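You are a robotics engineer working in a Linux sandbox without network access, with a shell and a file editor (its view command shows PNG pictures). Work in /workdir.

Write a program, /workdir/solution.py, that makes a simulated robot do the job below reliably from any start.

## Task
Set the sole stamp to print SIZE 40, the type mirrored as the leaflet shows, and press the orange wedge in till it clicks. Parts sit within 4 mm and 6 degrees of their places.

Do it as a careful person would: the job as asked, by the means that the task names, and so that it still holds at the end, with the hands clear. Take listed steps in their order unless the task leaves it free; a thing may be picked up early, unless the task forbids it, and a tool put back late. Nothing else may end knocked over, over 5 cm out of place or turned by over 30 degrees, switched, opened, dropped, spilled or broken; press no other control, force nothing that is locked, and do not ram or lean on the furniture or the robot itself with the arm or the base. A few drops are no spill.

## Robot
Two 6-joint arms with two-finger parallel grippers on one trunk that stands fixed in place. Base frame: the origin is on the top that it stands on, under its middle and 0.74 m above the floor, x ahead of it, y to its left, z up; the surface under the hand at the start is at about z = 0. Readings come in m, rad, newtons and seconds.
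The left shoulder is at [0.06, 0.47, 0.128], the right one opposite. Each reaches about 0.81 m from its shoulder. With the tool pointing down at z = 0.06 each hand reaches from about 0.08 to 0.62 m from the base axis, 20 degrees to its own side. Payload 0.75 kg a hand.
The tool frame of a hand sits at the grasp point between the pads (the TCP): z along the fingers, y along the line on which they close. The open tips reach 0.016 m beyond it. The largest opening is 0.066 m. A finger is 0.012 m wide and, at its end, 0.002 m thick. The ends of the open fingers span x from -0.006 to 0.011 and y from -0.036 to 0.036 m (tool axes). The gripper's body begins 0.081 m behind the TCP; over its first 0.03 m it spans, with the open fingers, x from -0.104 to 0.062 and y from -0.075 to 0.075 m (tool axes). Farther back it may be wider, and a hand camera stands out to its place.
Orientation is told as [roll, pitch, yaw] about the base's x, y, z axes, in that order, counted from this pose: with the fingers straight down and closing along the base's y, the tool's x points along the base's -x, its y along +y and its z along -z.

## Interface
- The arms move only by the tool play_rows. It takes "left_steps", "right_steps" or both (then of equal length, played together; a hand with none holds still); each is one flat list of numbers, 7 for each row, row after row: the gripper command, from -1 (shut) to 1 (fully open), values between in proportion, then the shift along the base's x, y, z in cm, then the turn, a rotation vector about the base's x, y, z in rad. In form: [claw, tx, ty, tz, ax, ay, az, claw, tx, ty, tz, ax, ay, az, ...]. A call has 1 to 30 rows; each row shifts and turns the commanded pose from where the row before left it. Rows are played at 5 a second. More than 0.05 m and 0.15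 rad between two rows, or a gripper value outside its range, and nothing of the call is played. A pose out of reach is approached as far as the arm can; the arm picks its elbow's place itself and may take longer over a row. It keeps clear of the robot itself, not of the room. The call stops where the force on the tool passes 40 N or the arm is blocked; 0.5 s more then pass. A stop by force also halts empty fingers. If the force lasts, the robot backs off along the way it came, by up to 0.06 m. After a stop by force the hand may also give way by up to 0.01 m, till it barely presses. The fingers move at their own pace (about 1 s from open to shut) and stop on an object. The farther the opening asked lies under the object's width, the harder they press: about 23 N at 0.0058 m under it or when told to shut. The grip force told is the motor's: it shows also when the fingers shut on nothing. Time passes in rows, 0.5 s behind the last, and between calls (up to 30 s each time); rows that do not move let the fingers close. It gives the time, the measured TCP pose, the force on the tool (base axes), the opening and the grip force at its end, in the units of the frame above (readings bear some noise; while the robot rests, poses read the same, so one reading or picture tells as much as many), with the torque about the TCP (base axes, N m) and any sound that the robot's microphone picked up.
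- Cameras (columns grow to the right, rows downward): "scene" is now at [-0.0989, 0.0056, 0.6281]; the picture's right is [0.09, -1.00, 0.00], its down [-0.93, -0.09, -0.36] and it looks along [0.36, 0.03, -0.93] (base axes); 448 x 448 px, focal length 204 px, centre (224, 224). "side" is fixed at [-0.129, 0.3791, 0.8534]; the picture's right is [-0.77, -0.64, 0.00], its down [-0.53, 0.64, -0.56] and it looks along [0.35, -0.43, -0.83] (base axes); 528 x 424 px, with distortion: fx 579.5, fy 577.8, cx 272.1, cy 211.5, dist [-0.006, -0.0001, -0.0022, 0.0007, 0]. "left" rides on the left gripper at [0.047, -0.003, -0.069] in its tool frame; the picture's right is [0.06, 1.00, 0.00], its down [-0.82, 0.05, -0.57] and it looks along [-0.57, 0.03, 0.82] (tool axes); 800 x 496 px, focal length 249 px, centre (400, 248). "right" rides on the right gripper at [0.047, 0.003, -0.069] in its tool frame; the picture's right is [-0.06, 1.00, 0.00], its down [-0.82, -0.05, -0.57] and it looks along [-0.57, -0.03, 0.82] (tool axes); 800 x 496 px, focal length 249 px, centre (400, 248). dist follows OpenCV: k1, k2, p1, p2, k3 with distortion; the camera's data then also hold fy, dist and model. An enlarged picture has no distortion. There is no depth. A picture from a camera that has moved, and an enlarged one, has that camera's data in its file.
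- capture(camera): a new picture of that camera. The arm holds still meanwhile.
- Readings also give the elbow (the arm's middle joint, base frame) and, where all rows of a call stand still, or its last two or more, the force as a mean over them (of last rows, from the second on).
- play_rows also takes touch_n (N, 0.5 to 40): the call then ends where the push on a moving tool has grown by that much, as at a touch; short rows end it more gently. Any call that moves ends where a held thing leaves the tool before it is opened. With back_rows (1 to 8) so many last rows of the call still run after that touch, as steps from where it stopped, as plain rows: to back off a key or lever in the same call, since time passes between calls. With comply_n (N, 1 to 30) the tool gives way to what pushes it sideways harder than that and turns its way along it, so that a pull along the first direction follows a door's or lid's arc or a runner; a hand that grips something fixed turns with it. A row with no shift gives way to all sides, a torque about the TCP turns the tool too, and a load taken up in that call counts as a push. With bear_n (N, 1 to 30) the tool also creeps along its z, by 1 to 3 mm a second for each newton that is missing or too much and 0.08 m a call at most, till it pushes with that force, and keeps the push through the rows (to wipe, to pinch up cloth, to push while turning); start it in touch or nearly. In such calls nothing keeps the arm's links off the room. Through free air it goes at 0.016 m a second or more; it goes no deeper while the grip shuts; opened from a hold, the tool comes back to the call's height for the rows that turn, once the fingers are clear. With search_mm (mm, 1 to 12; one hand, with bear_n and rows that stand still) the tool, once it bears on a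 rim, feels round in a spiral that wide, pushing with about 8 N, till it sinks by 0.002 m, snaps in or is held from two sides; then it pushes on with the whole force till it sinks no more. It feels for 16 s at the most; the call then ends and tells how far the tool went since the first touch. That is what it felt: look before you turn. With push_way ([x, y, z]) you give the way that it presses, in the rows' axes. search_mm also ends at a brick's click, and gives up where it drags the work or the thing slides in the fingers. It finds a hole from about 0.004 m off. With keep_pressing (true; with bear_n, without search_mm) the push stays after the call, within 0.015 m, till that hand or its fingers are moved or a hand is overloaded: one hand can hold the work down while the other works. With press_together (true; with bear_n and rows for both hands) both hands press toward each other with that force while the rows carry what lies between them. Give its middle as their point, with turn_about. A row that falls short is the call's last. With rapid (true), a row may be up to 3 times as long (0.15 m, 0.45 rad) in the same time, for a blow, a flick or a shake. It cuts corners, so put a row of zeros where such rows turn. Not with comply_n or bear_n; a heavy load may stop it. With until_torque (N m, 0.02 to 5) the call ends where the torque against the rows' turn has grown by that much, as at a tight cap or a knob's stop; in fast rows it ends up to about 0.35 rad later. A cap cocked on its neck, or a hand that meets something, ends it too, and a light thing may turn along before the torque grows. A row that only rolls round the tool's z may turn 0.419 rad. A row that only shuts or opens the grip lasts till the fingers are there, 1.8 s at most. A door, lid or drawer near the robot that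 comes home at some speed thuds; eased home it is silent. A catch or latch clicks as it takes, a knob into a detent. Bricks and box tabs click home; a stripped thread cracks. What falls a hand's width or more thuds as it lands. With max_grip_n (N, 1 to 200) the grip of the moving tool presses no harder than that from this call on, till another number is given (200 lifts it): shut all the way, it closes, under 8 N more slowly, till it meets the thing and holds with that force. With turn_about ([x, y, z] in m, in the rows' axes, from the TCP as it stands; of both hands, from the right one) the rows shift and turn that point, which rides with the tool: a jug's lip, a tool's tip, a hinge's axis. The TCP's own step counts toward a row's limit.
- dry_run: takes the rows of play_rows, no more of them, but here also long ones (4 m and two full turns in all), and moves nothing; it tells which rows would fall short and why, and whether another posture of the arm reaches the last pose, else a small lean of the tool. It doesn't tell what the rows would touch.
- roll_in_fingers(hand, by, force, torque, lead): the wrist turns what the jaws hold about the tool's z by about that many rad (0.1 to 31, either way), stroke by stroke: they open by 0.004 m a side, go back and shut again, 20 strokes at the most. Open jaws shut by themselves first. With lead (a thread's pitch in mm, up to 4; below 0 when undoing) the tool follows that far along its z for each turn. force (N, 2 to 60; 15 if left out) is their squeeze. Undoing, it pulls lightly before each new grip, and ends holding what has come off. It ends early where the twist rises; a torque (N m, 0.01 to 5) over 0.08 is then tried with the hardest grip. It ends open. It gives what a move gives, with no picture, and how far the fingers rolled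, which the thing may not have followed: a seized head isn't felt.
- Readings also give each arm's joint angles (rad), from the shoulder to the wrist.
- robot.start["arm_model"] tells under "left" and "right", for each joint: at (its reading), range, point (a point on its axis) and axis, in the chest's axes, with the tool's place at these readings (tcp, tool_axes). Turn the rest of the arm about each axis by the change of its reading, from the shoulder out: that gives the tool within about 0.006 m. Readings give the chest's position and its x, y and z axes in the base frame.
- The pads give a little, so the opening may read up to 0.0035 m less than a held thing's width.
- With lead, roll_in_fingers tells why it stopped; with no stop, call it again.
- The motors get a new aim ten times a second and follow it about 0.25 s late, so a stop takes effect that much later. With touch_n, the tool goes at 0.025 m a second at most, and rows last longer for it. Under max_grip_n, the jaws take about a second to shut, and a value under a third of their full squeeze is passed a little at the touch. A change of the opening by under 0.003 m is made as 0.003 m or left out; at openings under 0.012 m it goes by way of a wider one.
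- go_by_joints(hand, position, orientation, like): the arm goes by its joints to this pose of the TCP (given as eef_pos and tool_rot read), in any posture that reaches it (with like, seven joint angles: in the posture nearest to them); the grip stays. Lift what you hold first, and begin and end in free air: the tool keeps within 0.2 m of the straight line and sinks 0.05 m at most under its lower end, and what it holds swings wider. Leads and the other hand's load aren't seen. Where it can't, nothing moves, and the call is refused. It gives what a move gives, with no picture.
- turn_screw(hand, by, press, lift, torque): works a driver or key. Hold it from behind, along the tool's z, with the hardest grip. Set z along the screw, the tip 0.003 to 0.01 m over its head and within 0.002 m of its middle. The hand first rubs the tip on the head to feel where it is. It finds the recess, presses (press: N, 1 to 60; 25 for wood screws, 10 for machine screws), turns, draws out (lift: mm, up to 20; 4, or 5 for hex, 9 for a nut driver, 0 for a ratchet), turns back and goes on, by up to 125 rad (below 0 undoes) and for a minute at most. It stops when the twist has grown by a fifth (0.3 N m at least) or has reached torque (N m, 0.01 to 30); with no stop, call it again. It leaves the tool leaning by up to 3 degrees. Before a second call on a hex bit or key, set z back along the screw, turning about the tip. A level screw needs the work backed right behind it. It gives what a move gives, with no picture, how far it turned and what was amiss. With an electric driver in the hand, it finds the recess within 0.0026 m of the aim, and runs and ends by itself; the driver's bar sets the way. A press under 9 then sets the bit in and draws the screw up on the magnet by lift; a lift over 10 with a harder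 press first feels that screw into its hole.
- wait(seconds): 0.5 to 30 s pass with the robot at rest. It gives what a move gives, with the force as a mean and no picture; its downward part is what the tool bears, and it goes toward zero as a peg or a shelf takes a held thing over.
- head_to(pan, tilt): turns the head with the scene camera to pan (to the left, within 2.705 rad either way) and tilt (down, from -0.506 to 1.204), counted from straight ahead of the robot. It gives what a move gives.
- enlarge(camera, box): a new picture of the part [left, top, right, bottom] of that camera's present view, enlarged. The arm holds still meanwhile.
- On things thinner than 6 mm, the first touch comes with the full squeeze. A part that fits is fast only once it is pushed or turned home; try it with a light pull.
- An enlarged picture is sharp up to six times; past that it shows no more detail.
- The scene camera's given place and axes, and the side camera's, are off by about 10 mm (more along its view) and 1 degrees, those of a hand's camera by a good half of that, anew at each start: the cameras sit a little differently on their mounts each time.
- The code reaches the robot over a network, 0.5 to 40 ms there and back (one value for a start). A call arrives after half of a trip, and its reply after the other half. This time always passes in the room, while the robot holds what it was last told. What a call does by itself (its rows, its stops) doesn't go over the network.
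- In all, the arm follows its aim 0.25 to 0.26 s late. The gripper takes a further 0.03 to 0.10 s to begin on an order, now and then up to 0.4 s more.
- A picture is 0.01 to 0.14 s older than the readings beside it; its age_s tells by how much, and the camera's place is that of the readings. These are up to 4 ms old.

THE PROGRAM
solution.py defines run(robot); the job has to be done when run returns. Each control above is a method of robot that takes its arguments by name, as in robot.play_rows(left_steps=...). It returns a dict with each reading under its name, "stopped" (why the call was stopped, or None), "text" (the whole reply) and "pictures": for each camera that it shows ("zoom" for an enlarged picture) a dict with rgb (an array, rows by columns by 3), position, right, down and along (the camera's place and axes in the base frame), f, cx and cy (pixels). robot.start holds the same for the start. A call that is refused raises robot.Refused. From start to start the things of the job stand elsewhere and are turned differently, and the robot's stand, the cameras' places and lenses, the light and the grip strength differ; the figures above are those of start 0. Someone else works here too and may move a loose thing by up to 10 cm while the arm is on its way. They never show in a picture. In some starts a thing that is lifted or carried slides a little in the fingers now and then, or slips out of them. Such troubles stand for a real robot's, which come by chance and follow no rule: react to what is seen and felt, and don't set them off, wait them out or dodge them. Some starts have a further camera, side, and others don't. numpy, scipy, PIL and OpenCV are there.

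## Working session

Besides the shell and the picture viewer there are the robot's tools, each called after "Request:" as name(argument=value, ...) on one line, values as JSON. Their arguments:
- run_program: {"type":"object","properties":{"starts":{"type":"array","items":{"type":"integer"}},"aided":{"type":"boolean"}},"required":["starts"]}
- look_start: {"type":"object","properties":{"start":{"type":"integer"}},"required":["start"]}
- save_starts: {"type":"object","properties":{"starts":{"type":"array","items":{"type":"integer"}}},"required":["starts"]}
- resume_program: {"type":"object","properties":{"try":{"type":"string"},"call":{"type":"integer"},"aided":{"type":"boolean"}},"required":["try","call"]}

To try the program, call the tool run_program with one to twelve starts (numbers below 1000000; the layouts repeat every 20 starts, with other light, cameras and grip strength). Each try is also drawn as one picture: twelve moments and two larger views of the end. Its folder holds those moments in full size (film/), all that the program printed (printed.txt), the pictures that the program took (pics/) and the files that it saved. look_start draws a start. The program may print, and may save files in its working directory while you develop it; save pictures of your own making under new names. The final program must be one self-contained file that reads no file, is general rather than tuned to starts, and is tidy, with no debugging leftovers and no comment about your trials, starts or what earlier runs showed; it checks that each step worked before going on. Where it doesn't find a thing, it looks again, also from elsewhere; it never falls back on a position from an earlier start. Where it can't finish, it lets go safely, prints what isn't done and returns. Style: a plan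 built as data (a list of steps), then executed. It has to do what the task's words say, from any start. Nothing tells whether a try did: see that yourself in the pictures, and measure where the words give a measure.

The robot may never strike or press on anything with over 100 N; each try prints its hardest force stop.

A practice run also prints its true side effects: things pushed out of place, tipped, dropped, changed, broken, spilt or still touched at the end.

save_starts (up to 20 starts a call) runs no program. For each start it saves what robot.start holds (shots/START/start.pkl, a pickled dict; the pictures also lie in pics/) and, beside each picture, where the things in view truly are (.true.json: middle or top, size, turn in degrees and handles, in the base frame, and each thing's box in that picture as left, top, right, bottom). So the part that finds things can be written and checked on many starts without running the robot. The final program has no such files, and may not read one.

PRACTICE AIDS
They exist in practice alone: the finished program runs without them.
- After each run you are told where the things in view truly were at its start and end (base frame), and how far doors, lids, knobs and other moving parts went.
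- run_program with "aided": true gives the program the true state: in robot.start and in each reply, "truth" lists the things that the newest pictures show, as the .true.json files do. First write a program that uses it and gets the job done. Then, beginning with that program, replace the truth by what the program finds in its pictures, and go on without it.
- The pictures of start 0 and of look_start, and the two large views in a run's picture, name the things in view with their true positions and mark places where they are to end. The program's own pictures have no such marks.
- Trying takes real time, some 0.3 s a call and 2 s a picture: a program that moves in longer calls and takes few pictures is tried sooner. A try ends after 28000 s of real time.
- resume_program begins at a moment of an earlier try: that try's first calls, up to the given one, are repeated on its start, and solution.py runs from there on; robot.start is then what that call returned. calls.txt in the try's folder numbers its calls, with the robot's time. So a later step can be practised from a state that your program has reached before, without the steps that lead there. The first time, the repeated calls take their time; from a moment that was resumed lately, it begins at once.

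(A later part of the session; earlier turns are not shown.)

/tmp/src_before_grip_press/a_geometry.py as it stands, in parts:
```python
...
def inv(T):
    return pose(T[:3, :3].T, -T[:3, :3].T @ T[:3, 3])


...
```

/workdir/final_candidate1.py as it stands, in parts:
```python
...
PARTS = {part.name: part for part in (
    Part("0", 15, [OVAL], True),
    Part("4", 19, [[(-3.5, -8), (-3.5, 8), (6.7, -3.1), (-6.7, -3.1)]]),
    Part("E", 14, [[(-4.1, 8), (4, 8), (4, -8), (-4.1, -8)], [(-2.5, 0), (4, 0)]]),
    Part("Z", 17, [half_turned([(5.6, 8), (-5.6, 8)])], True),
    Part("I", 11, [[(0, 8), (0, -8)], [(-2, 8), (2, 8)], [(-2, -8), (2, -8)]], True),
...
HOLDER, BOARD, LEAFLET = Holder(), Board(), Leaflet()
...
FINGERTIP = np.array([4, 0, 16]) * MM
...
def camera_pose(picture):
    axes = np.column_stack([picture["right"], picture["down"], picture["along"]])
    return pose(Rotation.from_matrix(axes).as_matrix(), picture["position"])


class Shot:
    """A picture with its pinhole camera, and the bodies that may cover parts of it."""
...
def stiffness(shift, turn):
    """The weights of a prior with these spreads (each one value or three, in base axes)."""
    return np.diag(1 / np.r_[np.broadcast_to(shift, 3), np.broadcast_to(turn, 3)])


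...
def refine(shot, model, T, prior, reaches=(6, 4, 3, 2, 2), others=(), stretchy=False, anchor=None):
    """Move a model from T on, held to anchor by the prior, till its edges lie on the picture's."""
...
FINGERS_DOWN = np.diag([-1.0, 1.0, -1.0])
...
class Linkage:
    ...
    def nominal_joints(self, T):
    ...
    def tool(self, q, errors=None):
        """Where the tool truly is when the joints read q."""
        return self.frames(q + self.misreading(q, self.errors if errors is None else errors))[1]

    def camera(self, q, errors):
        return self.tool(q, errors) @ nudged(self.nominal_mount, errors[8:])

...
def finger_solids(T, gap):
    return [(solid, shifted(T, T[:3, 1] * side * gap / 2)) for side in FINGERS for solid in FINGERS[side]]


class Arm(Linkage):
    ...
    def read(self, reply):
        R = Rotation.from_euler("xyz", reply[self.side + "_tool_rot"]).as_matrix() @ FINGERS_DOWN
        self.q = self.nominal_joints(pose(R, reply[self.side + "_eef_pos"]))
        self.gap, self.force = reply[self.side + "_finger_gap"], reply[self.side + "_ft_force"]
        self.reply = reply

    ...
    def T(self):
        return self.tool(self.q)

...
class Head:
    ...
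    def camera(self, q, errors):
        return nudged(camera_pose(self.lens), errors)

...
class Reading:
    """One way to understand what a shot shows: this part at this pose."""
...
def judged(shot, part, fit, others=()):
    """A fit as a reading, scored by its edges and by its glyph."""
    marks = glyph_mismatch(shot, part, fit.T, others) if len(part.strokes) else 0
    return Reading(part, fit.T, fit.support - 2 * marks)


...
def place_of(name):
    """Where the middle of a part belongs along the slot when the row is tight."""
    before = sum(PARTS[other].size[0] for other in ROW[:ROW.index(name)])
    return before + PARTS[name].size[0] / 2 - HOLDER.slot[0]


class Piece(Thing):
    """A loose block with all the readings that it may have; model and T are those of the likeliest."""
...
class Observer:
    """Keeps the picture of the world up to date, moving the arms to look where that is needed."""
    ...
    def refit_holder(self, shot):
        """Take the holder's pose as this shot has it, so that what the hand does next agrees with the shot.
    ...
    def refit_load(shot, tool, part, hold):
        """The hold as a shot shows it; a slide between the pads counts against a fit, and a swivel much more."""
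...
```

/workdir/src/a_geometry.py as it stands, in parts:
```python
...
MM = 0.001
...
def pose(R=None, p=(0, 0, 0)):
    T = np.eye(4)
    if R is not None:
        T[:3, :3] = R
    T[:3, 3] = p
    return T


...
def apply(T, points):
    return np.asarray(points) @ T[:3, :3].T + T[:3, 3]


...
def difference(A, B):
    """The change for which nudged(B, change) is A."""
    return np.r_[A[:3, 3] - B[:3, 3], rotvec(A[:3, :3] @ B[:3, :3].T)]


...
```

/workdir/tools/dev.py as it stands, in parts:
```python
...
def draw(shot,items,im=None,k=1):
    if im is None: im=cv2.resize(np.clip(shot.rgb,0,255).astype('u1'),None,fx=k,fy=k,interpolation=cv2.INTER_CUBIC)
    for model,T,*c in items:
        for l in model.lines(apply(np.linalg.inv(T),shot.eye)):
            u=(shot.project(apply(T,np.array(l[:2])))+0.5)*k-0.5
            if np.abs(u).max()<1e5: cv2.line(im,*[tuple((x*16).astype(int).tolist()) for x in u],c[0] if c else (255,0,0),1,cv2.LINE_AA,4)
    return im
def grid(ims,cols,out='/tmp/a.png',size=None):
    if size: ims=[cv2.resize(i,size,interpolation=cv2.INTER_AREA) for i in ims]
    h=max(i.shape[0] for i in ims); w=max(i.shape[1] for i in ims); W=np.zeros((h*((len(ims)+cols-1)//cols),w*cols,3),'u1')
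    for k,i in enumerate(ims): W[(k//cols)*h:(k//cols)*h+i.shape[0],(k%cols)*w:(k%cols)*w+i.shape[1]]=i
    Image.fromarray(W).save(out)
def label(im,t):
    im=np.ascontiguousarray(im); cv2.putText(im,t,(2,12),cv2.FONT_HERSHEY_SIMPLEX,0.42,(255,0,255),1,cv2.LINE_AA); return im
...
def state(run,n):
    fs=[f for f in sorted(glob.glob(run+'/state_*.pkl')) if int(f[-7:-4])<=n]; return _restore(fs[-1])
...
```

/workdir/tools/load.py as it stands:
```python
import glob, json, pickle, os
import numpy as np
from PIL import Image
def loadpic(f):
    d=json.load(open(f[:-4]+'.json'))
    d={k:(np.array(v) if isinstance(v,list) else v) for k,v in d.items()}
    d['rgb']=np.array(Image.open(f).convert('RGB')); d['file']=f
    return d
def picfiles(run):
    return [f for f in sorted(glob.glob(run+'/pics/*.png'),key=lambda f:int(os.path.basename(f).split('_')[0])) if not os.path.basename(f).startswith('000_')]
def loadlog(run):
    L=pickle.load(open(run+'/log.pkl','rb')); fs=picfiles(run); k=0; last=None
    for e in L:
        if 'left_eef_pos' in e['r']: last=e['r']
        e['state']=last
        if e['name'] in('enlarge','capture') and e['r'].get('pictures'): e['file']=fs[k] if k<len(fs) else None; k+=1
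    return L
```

Request:
run_program(starts=[158,159], aided=true)

```text
start 158: the program ran to its end; ended at 933 s after 396 calls; force stops 0; side effects: none; picture: runs/042_start158/film.png
truly, at the start (base frame, m): type holder middle [0.34, 0.077, 0.014], turned -18.0 degrees; letter z type middle [0.274, -0.252, 0.021], turned 121.0 degrees; letter s type middle [0.367, -0.243, 0.021], turned -46.0 degrees; letter e type middle [0.438, -0.196, 0.007], turned 77.0 degrees; letter i type middle [0.442, -0.103, 0.011], turned 87.0 degrees; figure four type middle [0.341, 0.381, 0.013], turned -93.0 degrees; figure nought type middle [0.36, 0.217, 0.021], turned 28.0 degrees; type spacer middle [0.256, 0.312, 0.02], turned -126.0 degrees; lock wedge middle [0.238, 0.211, 0.012], turned -180.0 degrees; letter l type middle [0.305, -0.17, 0.021], turned -90.0 degrees; figure seven type middle [0.377, 0.27, 0.021], turned -90.0 degrees; letter r type middle [0.377, -0.17, 0.021], turned -90.0 degrees; letter board middle [0.335, -0.17, 0.004], turned -90.0 degrees; figure board middle [0.335, 0.27, 0.004], turned -90.0 degrees; figure three type middle [0.305, 0.324, 0.021], turned -90.0 degrees; stamp leaflet middle [0.568, 0.057, 0.133], turned -94.0 degrees
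truly, at the end (base frame, m): type holder middle [0.34, 0.077, 0.014], turned -18.0 degrees; letter z type middle [0.342, 0.062, 0.029], turned -18.0 degrees; letter s type middle [0.368, 0.053, 0.029], turned -19.0 degrees; letter e type middle [0.327, 0.066, 0.029], turned -18.0 degrees; letter i type middle [0.355, 0.057, 0.029], turned -17.0 degrees; figure four type middle [0.302, 0.075, 0.029], turned -18.0 degrees; figure nought type middle [0.285, 0.08, 0.029], turned -18.0 degrees; type spacer middle [0.315, 0.07, 0.028], turned 162.0 degrees; lock wedge middle [0.385, 0.047, 0.033], turned 163.0 degrees; figure three type middle [0.305, 0.324, 0.021], turned -90.0 degrees; figure board middle [0.335, 0.27, 0.004], turned -90.0 degrees; figure seven type middle [0.377, 0.27, 0.021], turned -90.0 degrees; letter l type middle [0.305, -0.17, 0.021], turned -90.0 degrees; letter board middle [0.335, -0.17, 0.004], turned -90.0 degrees; letter r type middle [0.377, -0.17, 0.021], turned -90.0 degrees
Trouble: the left arm stopped: stopped in row 10 (left hand): the held thing left the tool; the commanded pose is now the measured one
Trouble: the left arm stopped: stopped in row 7 (left hand): the held thing left the tool; the commanded pose is now the measured one
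Trouble: the I has slid too far in the fingers
Done: the type is set and the wedge has clicked in.
cpu 125

start 159: the program ran to its end; ended at 667 s after 277 calls; force stops 0; side effects: none; picture: runs/042_start159/film.png
truly, at the start (base frame, m): type holder middle [0.306, 0.044, 0.014], turned 137.0 degrees; letter z type middle [0.211, -0.202, 0.021], turned -170.0 degrees; letter s type middle [0.263, -0.212, 0.021], turned -77.0 degrees; letter e type middle [0.369, -0.187, 0.021], turned -127.0 degrees; letter i type middle [0.325, -0.131, 0.021], turned 29.0 degrees; figure four type middle [0.313, 0.321, 0.021], turned 155.0 degrees; figure nought type middle [0.369, 0.261, 0.021], turned 122.0 degrees; type spacer middle [0.203, 0.273, 0.02], turned -28.0 degrees; lock wedge middle [0.293, 0.209, 0.016], turned -67.0 degrees; figure seven type middle [0.327, 0.27, 0.021], turned -90.0 degrees; figure board middle [0.285, 0.27, 0.004], turned -90.0 degrees; stamp leaflet middle [0.559, 0.085, 0.133], turned -93.0 degrees; letter l type middle [0.255, -0.17, 0.021], turned -90.0 degrees; letter r type middle [0.327, -0.17, 0.021], turned -90.0 degrees; figure three type middle [0.255, 0.324, 0.021], turned -90.0 degrees; letter board middle [0.285, -0.17, 0.004], turned -90.0 degrees
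truly, at the end (base frame, m): type holder middle [0.306, 0.044, 0.014], turned 137.0 degrees; letter z type middle [0.312, 0.059, 0.029], turned -43.0 degrees; letter s type middle [0.292, 0.078, 0.029], turned -43.0 degrees; letter e type middle [0.324, 0.049, 0.029], turned 137.0 degrees; letter i type middle [0.302, 0.069, 0.029], turned 137.0 degrees; figure four type middle [0.343, 0.03, 0.029], turned 137.0 degrees; figure nought type middle [0.355, 0.018, 0.029], turned 137.0 degrees; type spacer middle [0.332, 0.04, 0.028], turned 137.0 degrees; lock wedge middle [0.279, 0.09, 0.033], turned -44.0 degrees; figure three type middle [0.255, 0.324, 0.021], turned -90.0 degrees; figure seven type middle [0.327, 0.27, 0.021], turned -90.0 degrees; figure board middle [0.285, 0.27, 0.004], turned -90.0 degrees; letter l type middle [0.255, -0.17, 0.021], turned -90.0 degrees; letter r type middle [0.327, -0.17, 0.021], turned -90.0 degrees; letter board middle [0.285, -0.17, 0.004], turned -90.0 degrees
Trouble: the left arm stopped: stopped in row 5 (left hand): the held thing left the tool; the commanded pose is now the measured one
Done: the type is set and the wedge has clicked in.
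cpu 87
```

```bash
cd /workdir; for r in 158 159; do echo == $r; grep -h "PLAN\|settled\|contact\|TROUBLE\|errors" runs/042_start$r/trace.txt | cut -c1-110 | tail -n +1 | awk '/PLAN/{p=($5=="slot")} p||/TROUBLE|errors/' | tail -75; done
```

```text
== 158
[76] PLAN 4 left slot pitch 0 tip [0. 0. 3.] open 36 cost 0.0
[80]   settled [-0.1 -0.4  0.6 -6.3 -6.   3. ]
[81]   contact glide miss [ 0.4 -0.8  0.5 -5.3 -5.7  3.2] F [ 1.  -0.2  2.9]
[81]   settled [ 0.4 -0.8  0.5 -5.3 -5.7  3.2]
[86]   settled [-0.   0.7 -0.3 -4.8  1.9  5.4]
[87]   settled [ 0.1  0.9 -0.1 -8.2 -8.4  3.9]
[88]   contact glide miss [-1.   0.6 -0.5 -0.  -1.4 -3.8] F [-0.2  1.1  1.6]
[88]   settled [-1.   0.6 -0.5 -0.  -1.4 -3.8]
[89]   contact glide miss [ 2.6 -0.4 -1.7 -2.6 -3.4  0.7] F [  7.7 -11.1  -2.7]
[90]   contact glide miss [-0.7  0.6  0.4 -3.3 -5.3 -1.3] F [-5.8  6.5 -0.8]
[95] PLAN spacer left slot pitch 0 tip [3.  0.  3.5] open 36 cost 0.6
[100]   settled [ 0.3  0.2  0.3 -0.7 -3.   1.1]
[101]   contact glide miss [ 0.5  0.4  1.9 -0.9 -4.1  3. ] F [ 1.4 -0.9  3.1]
[102]   settled [ 0.4  0.5  1.4  0.3 -2.9 -6.9]
[107]   settled [ 1.5 -0.8  0.8 -0.6  3.1 -1.5]
[109]   settled [-0.2  0.3  0.3  0.3  1.4 -9.6]
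[110]   contact glide miss [-0.   0.2  0.8 -3.6 -2.5 -1.5] F [ 0.7 -1.3  2.4]
[110]   settled [-0.   0.2  0.8 -3.6 -2.5 -1.5]
[111]   contact glide miss [ 2.1 -0.5 -1.4 -7.  -7.2  5.5] F [  8.7 -10.9  -1.6]
[112]   contact glide miss [ 0.3 -0.4  0.7 -3.7 -3.3 -0. ] F [-6.7  8.4  0.1]
[148] PLAN E left slot pitch 20 tip [0. 0. 3.] open 36 cost 2.0
[155]   settled [ 0.3  0.5 -2.5  4.1 -0.7  1.3]
[156]   contact glide miss [ 0.7  0.4  2.1  2.7 -4.  -4. ] F [ 0.9 -3.2  3.3]
[157]   settled [ 0.4  0.2  1.   0.9 -2.8 -4.1]
[163]   settled [ 0.2 -0.3  0.9 -4.1  1.5 -1.3]
[164]   settled [  0.1  -0.4   1.1 -14.9   8.6   0.4]
[165]   contact glide miss [ 0.3 -0.2  1.8 -7.2 -2.4  0.7] F [ 2.  -1.9  2.3]
[167]   settled [-0.3 -0.6  0.9 -4.   1.7 -4.2]
[168]   contact glide miss [  2.4  -0.7  -1.7 -12.1  -6.    1.7] F [ 12.4 -15.5  -2. ]
[169]   contact glide miss [-1.  -0.   1.7 -5.5 -0.8 -0.7] F [-7.3 11.5 -0.4]
[185] PLAN Z left slot pitch 10 tip [0. 0. 3.] open 36 cost 1.0
[191]   settled [ 0.2  0.4 -2.   6.   5.4  1. ]
[192]   contact glide miss [ 0.2 -0.7  0.2 -3.6  4.3  4.9] F [ 1.4 -1.9  2.1]
[192]   settled [ 0.2 -0.7  0.2 -3.6  4.3  4.9]
[195] TROUBLE the left arm stopped: stopped in row 7 (left hand): the held thing left the tool; the commanded 
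[219] PLAN Z left slot pitch 0 tip [0. 0. 3.] open 36 cost 0.0
[227]   settled [-0.5  1.6 -0.3  3.2  3.4  2.3]
[228]   contact glide miss [-0.3 -0.2  2.5 -2.8  2.   1.3] F [ 0.6 -0.4  3.1]
[229]   settled [ 0.3  0.1  0.4  4.1  0.2 -3.1]
[236]   settled [ 0.5  0.2  0.5 -1.3 -0.4  0.1]
[237]   settled [  0.1   0.2   0.9 -16.6  -5.1  -0.9]
[238]   contact glide miss [-0.2 -0.6  1.2 -0.6 -3.1  2.2] F [ 1.  -0.1  2.5]
[238]   settled [-0.2 -0.6  1.2 -0.6 -3.1  2.2]
[239]   contact glide miss [ 2.2 -0.6 -1.3  2.3 -7.4 -1.9] F [  9.8 -11.7  -2.9]
[240]   contact glide miss [ 0.9 -0.1  1.3 -1.4 -2.8  4.7] F [-6.5  9.2 -0.7]
[266] TROUBLE the I has slid too far in the fingers
[290] PLAN I left slot pitch 0 tip [3. 0. 3.] open 36 cost 0.6
[298]   settled [-0.3 -0.1  0.3  1.8  5.4  0.7]
[299]   contact glide miss [ 0.9  0.  -0.1  1.4 -2.   1.9] F [ 2.9 -2.1  3.2]
[299]   settled [ 0.9  0.  -0.1  1.4 -2.   1.9]
[305]   settled [-0.3 -0.9 -0.1 -1.7 -1.9  0.6]
[307]   settled [ 0.1  0.4  1.6  1.7 -0.2 -5.5]
[308]   contact glide miss [-0.1 -0.2  0.8 -2.7 -1.9  0.7] F [ 1.4 -2.3  2. ]
[308]   settled [-0.1 -0.2  0.8 -2.7 -1.9  0.7]
[309]   contact glide miss [ 2.5 -0.5 -1.  -6.8  0.7  4.8] F [  8.  -10.9  -0.4]
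[310]   contact glide miss [-0.5 -0.3  1.7 -2.7  0.5  3.4] F [-5.5 10.6 -0.1]
[328] PLAN S left slot pitch 20 tip [-5.  0.  3.] open 36 cost 3.0
[334]   settled [ 0.2 -0.8 -2.2 -3.8 -0.5 -2.6]
[335]   contact glide miss [-0.4  1.  -0.7 -1.5  0.   0.8] F [ 1.6 -3.8  3. ]
[335]   settled [-0.4  1.  -0.7 -1.5  0.   0.8]
[341]   settled [ 0.9  0.   1.3  0.6 -5.3 -1.4]
[342]   settled [ 0.6  0.2  1.3 -5.5 -7.1 -8.8]
[343]   contact glide miss [ 0.5 -0.1  1.7 -7.  -2.2  2.2] F [ 1.1 -0.4  2.7]
[344]   settled [-0.8  0.2  0.4 -0.3 -0.1  3.2]
[345]   contact glide miss [ 1.9 -0.4 -0.8 -3.7 -4.9  6.3] F [  7.9 -12.3  -3. ]
[346]   contact glide miss [ 0.4  0.1  2.  -0.5 -4.   4. ] F [-6.9  7.3 -1. ]
[364] PLAN wedge left slot pitch 0 tip [0. 0. 7.] open 36 cost 0.0
[369]   settled [ 0.3  0.2  0.2 -1.9 -2.7  1.3]
[370]   contact glide miss [-0.2  0.2 -0.9 -0.2  1.7  3.5] F [ 1.3 -1.4  3.4]
[370]   settled [-0.2  0.2 -0.9 -0.2  1.7  3.5]
[377]   settled [ 0.4 -0.6 -0.9 -4.2  0.5 -2. ]
[378]   settled [ 0.4 -0.5 -0.9 -0.7  2.4 -0.8]
[379]   contact glide miss [-0.2 -0.7  1.7 -2.4  2.8 -2.1] F [-0.3 -1.6  3.4]
[387]   settled [ -0.8   0.3   0.    3.6  -0.7 -10.2]
[388]   contact glide miss [-0.5  0.3  1.5  3.5  1.7 -2.8] F [-0.8  0.2  4.6]
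== 159
[58]   contact glide miss [ 0.5 -0.7  1.   1.3  1.7 -1.9] F [  6.8 -12.2   2. ]
[61] PLAN 4 left slot pitch 0 tip [0. 0. 3.] open 36 cost 0.0
[64]   settled [-0.   0.6 -2.7  4.3  4.8  6.4]
[65]   contact glide miss [-0.  -0.1 -1.7  1.5  5.4  4.8] F [ 1.9 -0.8  2.9]
[66]   settled [ 0.1 -0.3  0.9 -3.8 -3.1  4.8]
[71]   settled [ 1.3  0.  -0.1 -1.2  6.   0.5]
[74]   settled [-0.2  0.6  0.5  2.9  1.6  0.1]
[75]   contact glide miss [-0.4  0.  -0.2 -0.9 -1.7 -1.6] F [ 1.3 -0.5  1.8]
[75]   settled [-0.4  0.  -0.2 -0.9 -1.7 -1.6]
[76]   contact glide miss [-1.7  1.  -0.2  2.7 -1.2 -1.7] F [-9.8 13.1 -0.5]
[77]   contact glide miss [ 0.5 -0.5 -0.4 -1.1 -4.5 -1.6] F [  8.1 -11.1  -0.1]
[82] PLAN spacer left slot pitch 10 tip [2.  0.  3.5] open 36 cost 1.4
[87]   settled [-0.8  0.4  0.5  0.8  4.8 -1.4]
[88]   contact glide miss [ 0.8  0.5  0.5  9.3  1.2 -0.6] F [2.  0.  3.7]
[88]   settled [ 0.8  0.5  0.5  9.3  1.2 -0.6]
[90] TROUBLE the left arm stopped: stopped in row 5 (left hand): the held thing left the tool; the commanded p
[100] PLAN spacer left slot pitch 10 tip [-2.   0.   3.5] open 36 cost 1.4
[103]   settled [ 0.6  0.3  0.6  1.2 -0.  -0.8]
[104]   contact glide miss [ 0.7 -1.   0.1 -3.   0.3  0.3] F [0.7 0.4 2.9]
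[104]   settled [ 0.7 -1.   0.1 -3.   0.3  0.3]
[110]   settled [-0.7  1.1 -2.4  3.3  5.7  2.1]
[112]   settled [ 0.6  0.4 -0.1  3.1  4.6  0.6]
[113]   contact glide miss [-0.1  0.3  1.5  4.4  3.  -3.8] F [ 1.1 -0.9  2.5]
[114]   settled [-0.8  0.3 -0.1  1.   4.  -2.2]
[115]   contact glide miss [-2.   1.9  0.8  8.  11.2  2.4] F [-7.4 10.9  0.6]
[116]   contact glide miss [-0.   0.1 -0.3  4.4  3.  -3.8] F [ 5.  -9.2 -1.4]
[119] PLAN E right slot pitch 10 tip [2. 0. 3.] open 36 cost 1.8
[126]   settled [ 0.6 -0.1  0.3  0.3 -2.6 -4. ]
[127]   contact glide miss [ 0.5  0.5  0.2  2.8 -2.8 -1.5] F [0.9 0.8 1.8]
[127]   settled [ 0.5  0.5  0.2  2.8 -2.8 -1.5]
[136]   settled [-0.6 -0.5 -1.6 -2.9  2.6  0.5]
[137]   settled [-0.4 -0.2 -1.5 -5.5  5.2  6.3]
[138]   contact glide miss [-0.3  0.   0.2  0.2  1.8 -2.9] F [ 9.9 17.2 -0.3]
[138]   settled [-0.3  0.   0.2  0.2  1.8 -2.9]
[139]   contact glide miss [-1.9  1.5 -0.6  5.8 -2.4  0.7] F [ 8.9 18.2 -0.5]
[140]   contact glide miss [-0.1 -0.9  3.8  7.1 -0.8  2.3] F [ -7.  -12.6  -2. ]
[143] PLAN Z right slot pitch 10 tip [2. 0. 3.] open 36 cost 1.9
[147]   settled [  0.1   0.2  -2.4 -13.5   0.6   3.8]
[148]   contact glide miss [ 0.   0.  -1.3  1.  -0.  -1.9] F [0.3 1.  2.7]
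[148]   settled [ 0.   0.  -1.3  1.  -0.  -1.9]
[156]   settled [-0.2  0.6  0.3 -1.3 -1.  -3.1]
[157]   settled [-0.3  0.6  0.1  6.8 -8.4 -6.1]
[158]   contact glide miss [-0.5  1.2  1.7  6.6 -3.8 -2.5] F [1.5 2.8 2.6]
[159]   settled [-0.2  0.9 -0.4  0.  -0.9 -1.2]
[160]   contact glide miss [-2.5  2.2 -2.2 -2.   3.9  3.3] F [ 8.8 18.7 -1. ]
[161]   contact glide miss [ 0.5 -0.5 -0.2 -1.6  0.8 -2.1] F [ 7.  10.3 -1.1]
[177] PLAN I left slot pitch 30 tip [1. 0. 3.] open 36 cost 3.2
[183]   settled [-0.1 -0.6  0.1 -1.3 -2.7 -2.3]
[184]   contact glide miss [-0.6 -0.8  2.3 -4.3 -0.4 -2. ] F [ 0.9 -1.9  2.6]
[185]   settled [-1.  -0.6 -0.3  0.   1.8 -2.4]
[192]   settled [-0.  -2.1  1.6 -9.5 -1.3 -3.1]
[194]   settled [ 0.3 -0.7  0.3 -6.1 -2.4  1. ]
[195]   contact glide miss [-0.3 -0.   0.2 -0.3 -0.  -2.9] F [ 0.9 -1.7  2.5]
[195]   settled [-0.3 -0.   0.2 -0.3 -0.  -2.9]
[196]   contact glide miss [-1.2  1.5 -0.6  6.8  2.2 -1.6] F [-6.8  9.7  1.4]
[197]   contact glide miss [ 0.9 -0.4  0.4  2.9 -0.9  1.4] F [ 5.3 -7.8 -3.8]
[200] PLAN S right slot pitch 20 tip [5. 0. 3.] open 36 cost 3.4
[207]   settled [-0.  -0.3  1.6  0.4  1.   4.5]
[208]   contact glide miss [-1.   0.7  0.1 -1.6  1.7 10.5] F [ 1.1 -0.2  2.7]
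[208]   settled [-1.   0.7  0.1 -1.6  1.7 10.5]
[213]   settled [ 1.2  0.5 -1.6 -7.1  4.  -0.6]
[215]   settled [ 0.6  0.7  0.2  7.2  1.5 -2.1]
[216]   contact glide miss [-0.8  0.2 -0.4  4.2  0.7 -1.6] F [-2.1 -3.9  1.3]
[216]   settled [-0.8  0.2 -0.4  4.2  0.7 -1.6]
[217]   contact glide miss [-2.1  1.8 -1.3  4.   0.1  1.5] F [ 9.3 19.4 -0.6]
[218]   contact glide miss [-0.3  0.4  1.9  4.5  3.3 -0.3] F [ -7.4 -16.4  -2. ]
[244] PLAN wedge left slot pitch 0 tip [0. 0. 7.] open 36 cost 0.0
[249]   settled [ 0.2  0.4  1.3 -0.7 -1.  -4.2]
[250]   contact glide miss [ 0.9 -0.9  0.7 -0.6 -1.1  1.1] F [ 1.4 -0.3  3.4]
[250]   settled [ 0.9 -0.9  0.7 -0.6 -1.1  1.1]
[257]   settled [-0.7  0.5 -0.7 -0.1 -1.7 -2.7]
[258]   settled [-0.9  0.2 -0.4  9.5 -4.8  1. ]
[259]   contact glide miss [ 0.  -0.4  0.5  2.1 -0.7  2.5] F [0.1 0.1 3.5]
[269]   settled [-0.9 -0.1 -1.5  1.9  0.5 -2.4]
[270]   contact glide miss [-1.1  0.2  1.5 -1.2 -2.1 -1.3] F [-0.6  1.1  5.6]
```

```bash
cd /workdir; cat > /tmp/t6.py <<'EOF'
exec(open('/workdir/tools/dev.py').read())
for r,ns in (('158',(273,276,307,312,319,324,331,335,338,341,444,448,487,490,556,561,568,570)),('159',(243,245,314,319,326,331,337,341,344,346,386,391,398,403,410,413))):
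    run='runs/041_start'+r
    job=state('runs/042_start'+r,60); H=job.world.holder.T
    calls=[int(l.split()[0]) for l in open(run+'/calls.txt') if l.split()[-1] in('enlarge','capture')]
    F=dict(zip(calls,picfiles(run))); arm=job.arms[0]
    tm={int(l.split()[0]):float(l.split()[1]) for l in open(run+'/calls.txt')}
    for n in ns:
        p=loadpic(F[n]); T=camera_pose(p)@inv(arm.nominal_mount); q=arm.nominal_joints(T); T=arm.tool(q)
        rel_=inv(H)@T
        print(r,n,'tip',apply(rel_,FINGERTIP)/MM,'z',rel_[:3,2],'y',rel_[:3,1],'q',q,'dt',[round(tm[k]-tm[k-1],1) for k in range(n-4,n)])
EOF
python3 /tmp/t6.py
```

```text
158 273 tip [28.04  0.14 42.97] z [-0.04  0.01 -1.  ] y [-0.    1.    0.01] q [-0.94  0.66  1.06  0.04  1.48 -0.6 ] dt [1.0, 1.3, 2.9, 5.8]
158 276 tip [28.02 -1.07 19.68] z [-0.    0.01 -1.  ] y [0.   1.   0.01] q [-0.95  0.66  1.14  0.05  1.38 -0.61] dt [5.8, 0.0, 2.0, 0.9]
158 307 tip [35.84  0.6  48.04] z [ 0.34  0.   -0.94] y [0.02 1.   0.01] q [-1.02  0.45  1.44  0.31  1.02 -0.78] dt [0.9, 1.4, 2.7, 2.9]
158 312 tip [48.    2.78 23.49] z [ 0.36  0.01 -0.93] y [-0.01  1.    0.01] q [-1.01  0.5   1.45  0.34  0.95 -0.83] dt [2.0, 1.2, 1.1, 1.1]
158 319 tip [ 22.65 -12.06  37.89] z [ 0.29  0.03 -0.96] y [0.02 1.   0.04] q [-1.06  0.49  1.4   0.29  1.08 -0.79] dt [1.1, 1.2, 2.1, 1.9]
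158 324 tip [44.12 -0.42 25.31] z [ 0.22  0.01 -0.98] y [-0.02  1.    0.01] q [-0.99  0.56  1.31  0.2   1.13 -0.72] dt [2.3, 1.1, 0.9, 1.0]
158 331 tip [28.81 -6.62 38.68] z [ 0.15  0.02 -0.99] y [0.   1.   0.02] q [-1.    0.56  1.25  0.16  1.25 -0.69] dt [1.1, 1.2, 2.1, 1.9]
158 335 tip [39.76 -0.89 18.88] z [ 0.16  0.01 -0.99] y [-0.02  1.    0.01] q [-0.98  0.59  1.27  0.16  1.18 -0.7 ] dt [0.0, 2.0, 1.1, 0.9]
158 338 tip [39.1  -1.43 45.67] z [ 0.15  0.02 -0.99] y [-0.02  1.    0.02] q [-0.98  0.58  1.2   0.15  1.28 -0.69] dt [0.9, 0.0, 2.4, 2.1]
158 341 tip [39.28 -1.23 18.92] z [ 0.15  0.02 -0.99] y [-0.01  1.    0.02] q [-0.98  0.6   1.25  0.16  1.2  -0.68] dt [2.1, 0.0, 2.1, 1.0]
158 444 tip [13.04 -0.98 50.52] z [-0.02  0.04 -1.  ] y [0.   1.   0.04] q [-0.97  0.61  1.12  0.07  1.47 -0.64] dt [1.4, 2.9, 6.7, 4.3]
158 448 tip [10.06  0.64 23.38] z [ 0.01  0.02 -1.  ] y [-0.    1.    0.02] q [-0.97  0.59  1.24  0.07  1.33 -0.64] dt [0.0, 2.0, 1.2, 0.9]
158 487 tip [32.77  0.05 46.09] z [-0.01  0.04 -1.  ] y [-0.    1.    0.04] q [-0.95  0.67  1.02  0.07  1.5  -0.62] dt [1.2, 2.9, 6.7, 4.3]
158 490 tip [28.38  0.04 19.91] z [-0.    0.02 -1.  ] y [-0.01  1.    0.02] q [-0.95  0.66  1.13  0.06  1.38 -0.62] dt [4.3, 0.0, 2.1, 0.9]
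158 556 tip [61.38 -7.8  44.44] z [ 0.01 -0.04 -1.  ] y [ 0.02  1.   -0.04] q [-0.91  0.74  0.91  0.01  1.48 -0.55] dt [0.9, 1.3, 2.9, 3.6]
158 561 tip [57.08 -3.72 31.1 ] z [ 0.03 -0.01 -1.  ] y [-0.02  1.   -0.01] q [-0.92  0.72  0.99  0.05  1.42 -0.6 ] dt [1.5, 1.1, 1.2, 0.9]
158 568 tip [57.22 -5.14 65.7 ] z [ 0.02 -0.01 -1.  ] y [-0.01  1.   -0.02] q [-0.92  0.71  0.89  0.05  1.53 -0.6 ] dt [0.9, 0.9, 2.0, 1.9]
158 570 tip [52.1  -3.2  30.72] z [ 0.04 -0.01 -1.  ] y [-0.    1.   -0.01] q [-0.93  0.69  1.04  0.07  1.39 -0.6 ] dt [2.0, 1.9, 0.0, 2.1]
159 243 tip [28.67 -0.34 44.85] z [-0.02 -0.01 -1.  ] y [-0.   -1.    0.01] q [-1.04  0.42  1.46  0.02  1.26 -0.18] dt [1.2, 2.9, 6.7, 4.5]
159 245 tip [26.55 -0.47 18.22] z [-0.02 -0.01 -1.  ] y [-0.01 -1.    0.01] q [-1.04  0.45  1.5   0.02  1.18 -0.17] dt [6.7, 4.5, 0.1, 2.1]
159 314 tip [51.38  1.97 60.22] z [-0.08  0.03 -1.  ] y [ 0.   -1.   -0.03] q [-1.05  0.29  1.6   0.    1.18 -0.18] dt [1.6, 1.1, 2.8, 4.3]
159 319 tip [40.34  5.2  36.24] z [-0.07  0.02 -1.  ] y [-0.   -1.   -0.02] q [-1.05  0.36  1.58  0.01  1.14 -0.18] dt [2.2, 1.2, 1.1, 1.2]
159 326 tip [52.98 -1.25 38.77] z [-0.06  0.   -1.  ] y [ 0. -1. -0.] q [-1.05  0.32  1.63  0.03  1.14 -0.2 ] dt [1.3, 1.4, 2.5, 2.0]
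159 331 tip [48.85  1.   18.  ] z [-0.07  0.02 -1.  ] y [-0.01 -1.   -0.02] q [-1.05  0.35  1.66  0.01  1.06 -0.17] dt [2.9, 1.4, 1.1, 0.9]
159 337 tip [50.65 -0.1  46.34] z [-0.11  0.02 -0.99] y [-0.01 -1.   -0.02] q [-1.05  0.28  1.66  0.02  1.1  -0.18] dt [1.0, 0.9, 1.8, 1.9]
159 341 tip [47.73  1.93 17.14] z [-0.19  0.03 -0.98] y [-0.02 -1.   -0.02] q [-1.06  0.28  1.77  0.05  0.9  -0.21] dt [0.0, 2.1, 1.0, 0.9]
159 344 tip [48.76  1.39 47.69] z [-0.2   0.02 -0.98] y [-0.01 -1.   -0.02] q [-1.07  0.24  1.74  0.06  0.98 -0.22] dt [0.9, 0.0, 2.3, 2.0]
159 346 tip [45.84  3.25 17.62] z [-0.2   0.02 -0.98] y [-0.02 -1.   -0.02] q [-1.07  0.29  1.77  0.06  0.9  -0.21] dt [2.3, 2.0, 0.0, 1.9]
159 386 tip [52.76 -5.46 61.65] z [ 0.06 -0.04 -1.  ] y [-0.   -1.    0.04] q [-1.04  0.38  1.46  0.03  1.38 -0.18] dt [1.5, 2.6, 6.7, 1.0]
159 391 tip [55.72  0.54 34.92] z [ 0.02 -0.01 -1.  ] y [-0.01 -1.    0.01] q [-1.05  0.37  1.56  0.01  1.24 -0.18] dt [2.3, 1.3, 1.1, 1.0]
159 398 tip [57.78 -0.45 61.93] z [ 0.01 -0.   -1.  ] y [-0. -1.  0.] q [-1.05  0.33  1.54  0.01  1.3  -0.18] dt [0.9, 1.0, 1.9, 2.0]
159 403 tip [54.74  0.93 31.51] z [ 0.04 -0.   -1.  ] y [-0.01 -1.    0.  ] q [-1.05  0.39  1.55 -0.    1.25 -0.17] dt [2.5, 0.9, 1.0, 0.9]
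159 410 tip [55.79  0.23 58.33] z [ 0.04  0.01 -1.  ] y [-0.01 -1.   -0.01] q [-1.04  0.35  1.51 -0.01  1.32 -0.16] dt [1.0, 0.9, 2.0, 1.9]
159 413 tip [52.91  1.25 27.31] z [-0.22  0.01 -0.98] y [-0.01 -1.   -0.01] q [-1.08  0.24  1.8   0.09  0.89 -0.24] dt [1.9, 0.0, 2.8, 1.0]
```

```bash
cd /workdir; cat > /tmp/t7.py <<'EOF'
exec(open('/workdir/tools/dev.py').read())
r=sys.argv[1]; ns=[int(v) for v in sys.argv[2:]]
run='runs/041_start'+r
calls=[int(l.split()[0]) for l in open(run+'/calls.txt') if l.split()[-1] in('enlarge','capture')]
F=dict(zip(calls,picfiles(run)))
ims=[]
for n in ns:
    im=np.array(Image.open(F[n]).convert('RGB')).astype(float); im=(255*(im/255)**0.7).astype('u1')
    ims.append(label(im[:,160:640].copy(),str(n)))
grid(ims,4)
EOF
python3 /tmp/t7.py 159 308 314 319 326 331 341 376 386 391 403 410 413
```

```text
(no output)
```

View /tmp/a.png

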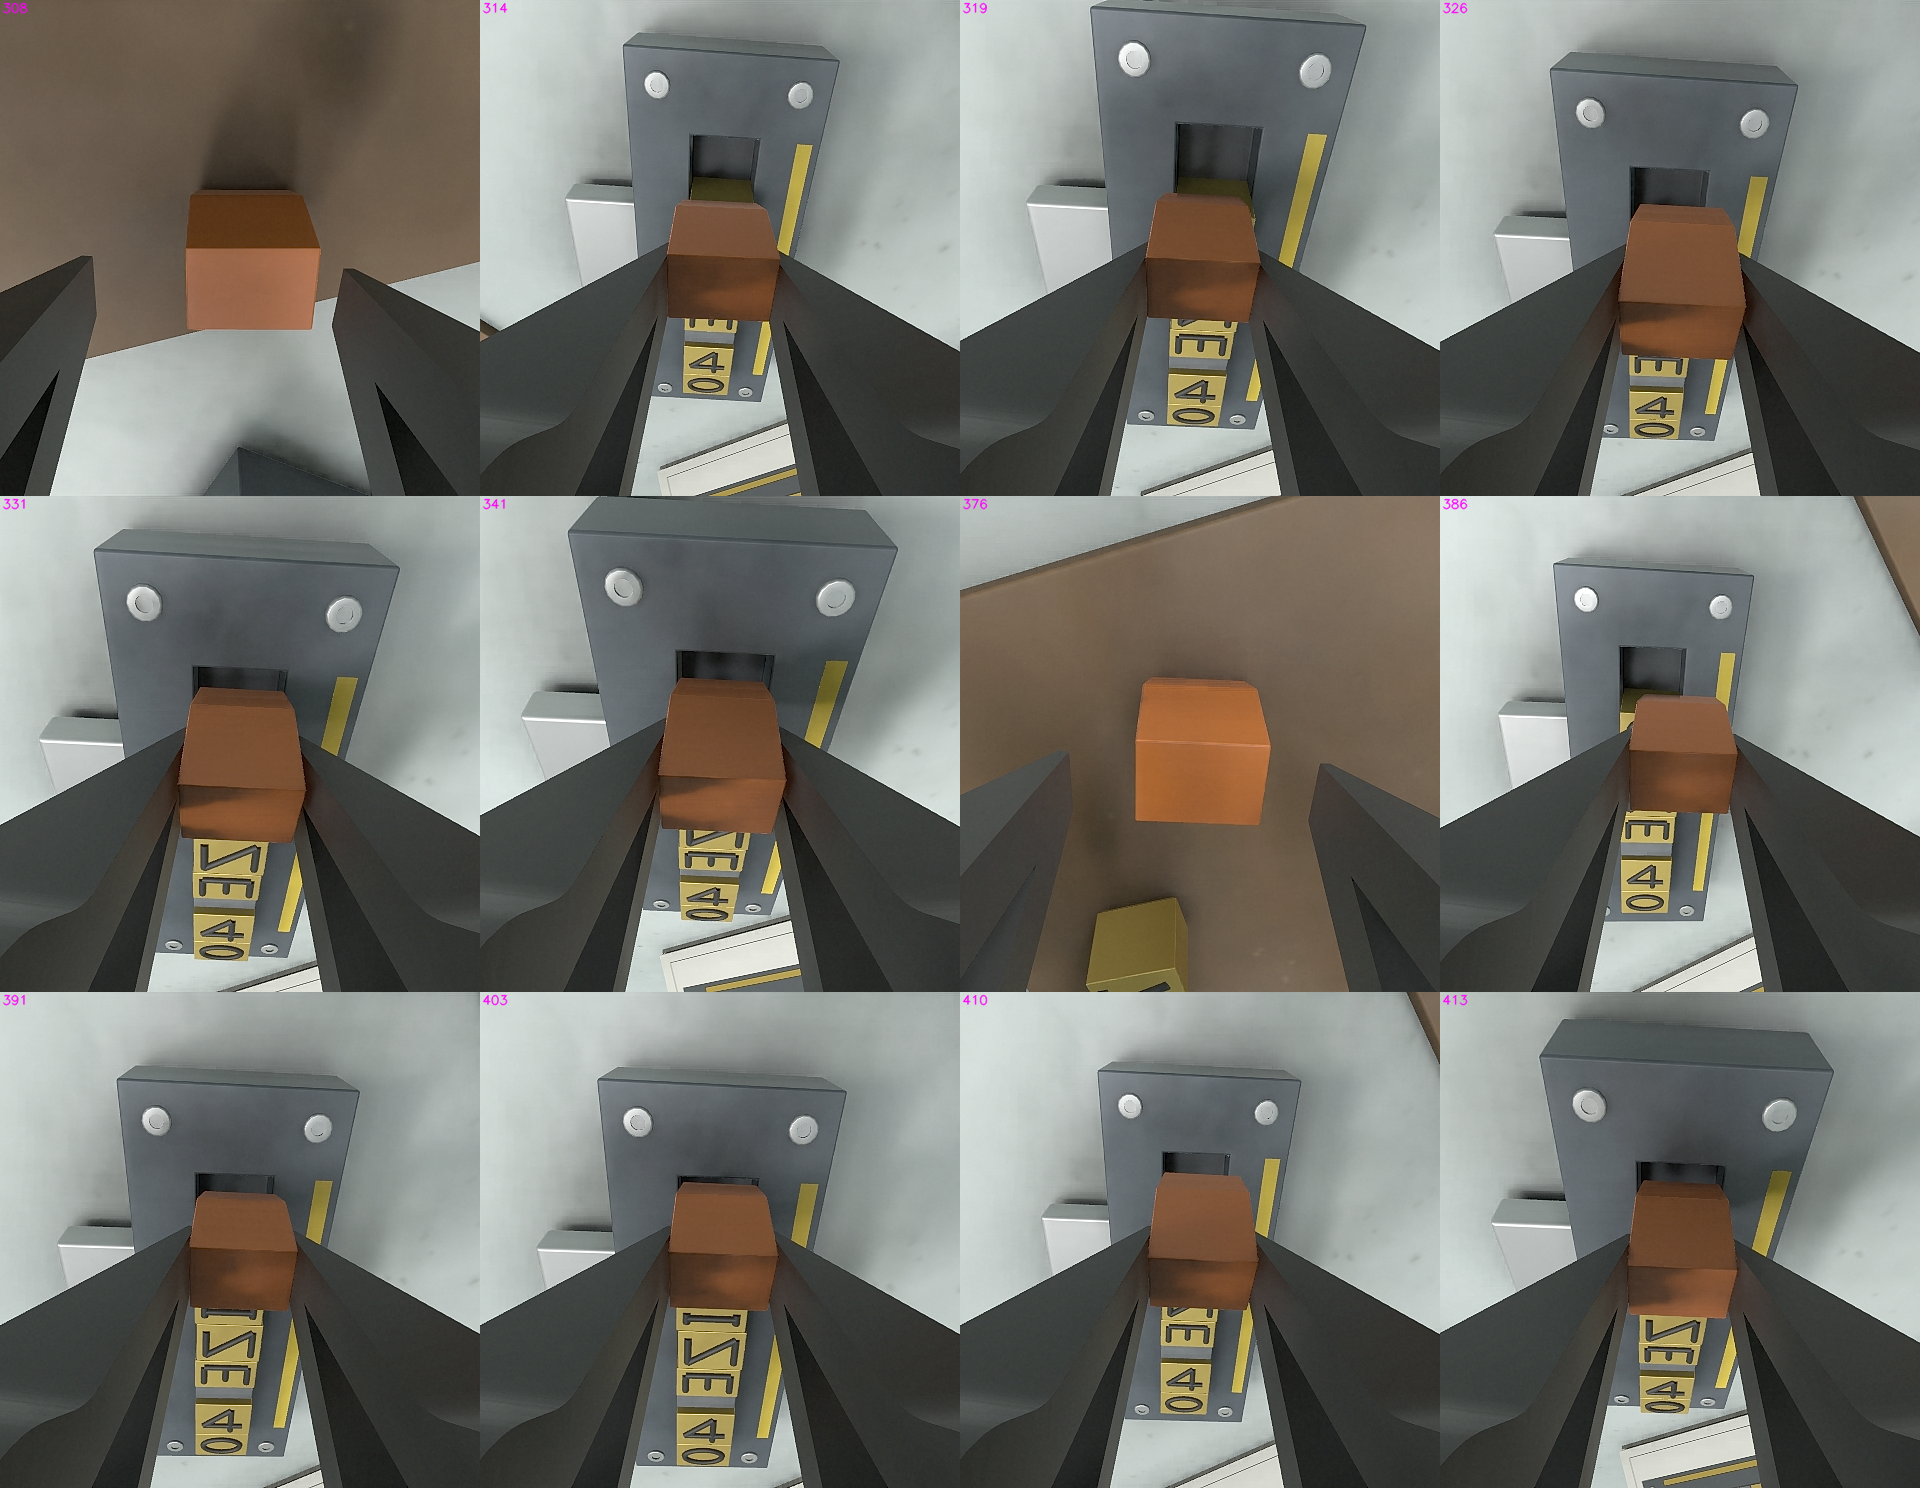

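```bash
cd /workdir; cat > /tmp/t8.py <<'EOF'
exec(open('/workdir/tools/dev.py').read())
r='159'; run='runs/041_start'+r
job=state('runs/042_start'+r,244); W=job.world; arm=job.arms[0]; part=PARTS['wedge']
print(part.size/MM,place_of('wedge')/MM,place_of('S')/MM)
calls=[int(l.split()[0]) for l in open(run+'/calls.txt') if l.split()[-1] in('enlarge','capture')]
F=dict(zip(calls,picfiles(run)))
W.pieces=[p for p in W.pieces if p.model.name!='wedge']
ims=[]
for ns in ((314,319,326,331,337,341),(386,391,398,403,410,413)):
  hold=None
  for n in ns:
    p=loadpic(F[n]); arm.q=arm.nominal_joints(camera_pose(p)@inv(arm.nominal_mount)); arm.gap=0.0207
    shot=Shot(p,arm.camera(arm.q,arm.errors),[(s,T,0.7*MM) for s,T in finger_solids(arm.T,arm.gap)])
    if hold is None:
        R=FINGERS_DOWN; hold=pose(R,np.array([0,0,7*MM])-R@FINGERTIP)
    h=Observer.refit_load(shot,arm.T,part,hold); d=difference(inv(h),inv(hold))*1000; hold=h
    H0=W.holder.T; pc=Piece([Reading(part,arm.T@inv(hold),1)]); W.pieces.append(pc)
    job.refit_holder(shot); W.pieces.remove(pc)
    rel_=inv(W.holder.T)@arm.T@inv(hold)
    print(n,'load',d,'holder',(inv(H0)@W.holder.T)[:3,3]/MM,'wedge foot',apply(rel_,(0,0,-part.size[2]/2))/MM,'up',rel_[:3,2],'score %.2f'%judged(shot,part,refine(shot,part,arm.T@inv(hold),stiffness(1e-4,1e-3),(2,))).score)
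    im=(255*(np.clip(shot.rgb,0,255)/255)**0.7).astype('u1')
    ims.append(label(draw(shot,[(part,arm.T@inv(hold),(0,255,0)),(HOLDER,W.holder.T)],im)[:,160:640].copy(),str(n)))
grid(ims,4)
EOF
python3 /tmp/t8.py
```

```text
[16. 22. 34.] 49.30000000000001 33.3
314 load [ 0.47  0.09 -0.7  -1.02  8.01 -2.13] holder [-0.33  1.09  0.59] wedge foot [50.63  0.7  36.72] up [ 0.06 -0.03  1.  ] score 0.93
319 load [  0.85   0.1   -0.7  -10.13  67.79   6.06] holder [ 0.14 -0.18 -0.18] wedge foot [41.73  3.81 13.46] up [-0.01 -0.01  1.  ] score 0.91
326 load [ 0.53 -0.15 -6.83 -9.21 -9.29 -8.39] holder [-0.29  0.04 -0.14] wedge foot [55.57 -3.03 23.03] up [-0.01  0.02  1.  ] score 0.39
331 load [  0.26  -0.16  -4.34   4.95 121.46  -4.61] holder [0.25 0.07 0.19] wedge foot [53.77 -0.38  6.47] up [-0.12 -0.01  0.99] score 0.97
337 load [-0.09  0.06  0.14 -5.26 -1.94 -2.1 ] holder [ 0.13 -0.1   0.02] wedge foot [54.74 -1.53 34.48] up [-0.08 -0.    1.  ] score 0.91
341 load [ 0.    0.   -0.02  2.19  2.04  0.12] holder [-0.24 -0.01  0.15] wedge foot [51.23  0.59  4.87] up [ 0. -0.  1.] score 0.85
386 load [-2.57  0.02  0.62 -2.28  7.91 -8.84] holder [ 0.02 -0.24 -0.21] wedge foot [52.23 -7.58 36.79] up [-0.07  0.04  1.  ] score 0.92
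391 load [ 0.24 -0.06 -0.31 -2.04  1.73  1.58] holder [ 0.04  0.35 -0.  ] wedge foot [54.52 -1.19 10.53] up [-0.03  0.02  1.  ] score 0.95
398 load [  0.51   0.07  -0.88  -0.41 -37.85  -3.4 ] holder [-0.41 -0.22  0.75] wedge foot [56.37 -1.89 37.84] up [0.01 0.01 1.  ] score 0.57
403 load [ 0.15 -0.   -0.27 -7.38 -3.37 -2.18] holder [ 0.43  0.04 -0.79] wedge foot [53.87 -0.57  8.29] up [-0.01  0.01  1.  ] score 0.56
410 load [  2.02   0.06   0.35   2.46 257.69   6.68] holder [-0.03 -0.13  0.14] wedge foot [61.19 -1.13 35.21] up [-0.26  0.    0.96] score 0.86
413 load [ 0.01  0.01 -0.03  6.61 -1.69  3.74] holder [-0.27  0.26  0.12] wedge foot [52.74 -0.2   3.45] up [-0.01 -0.    1.  ] score 0.92
```

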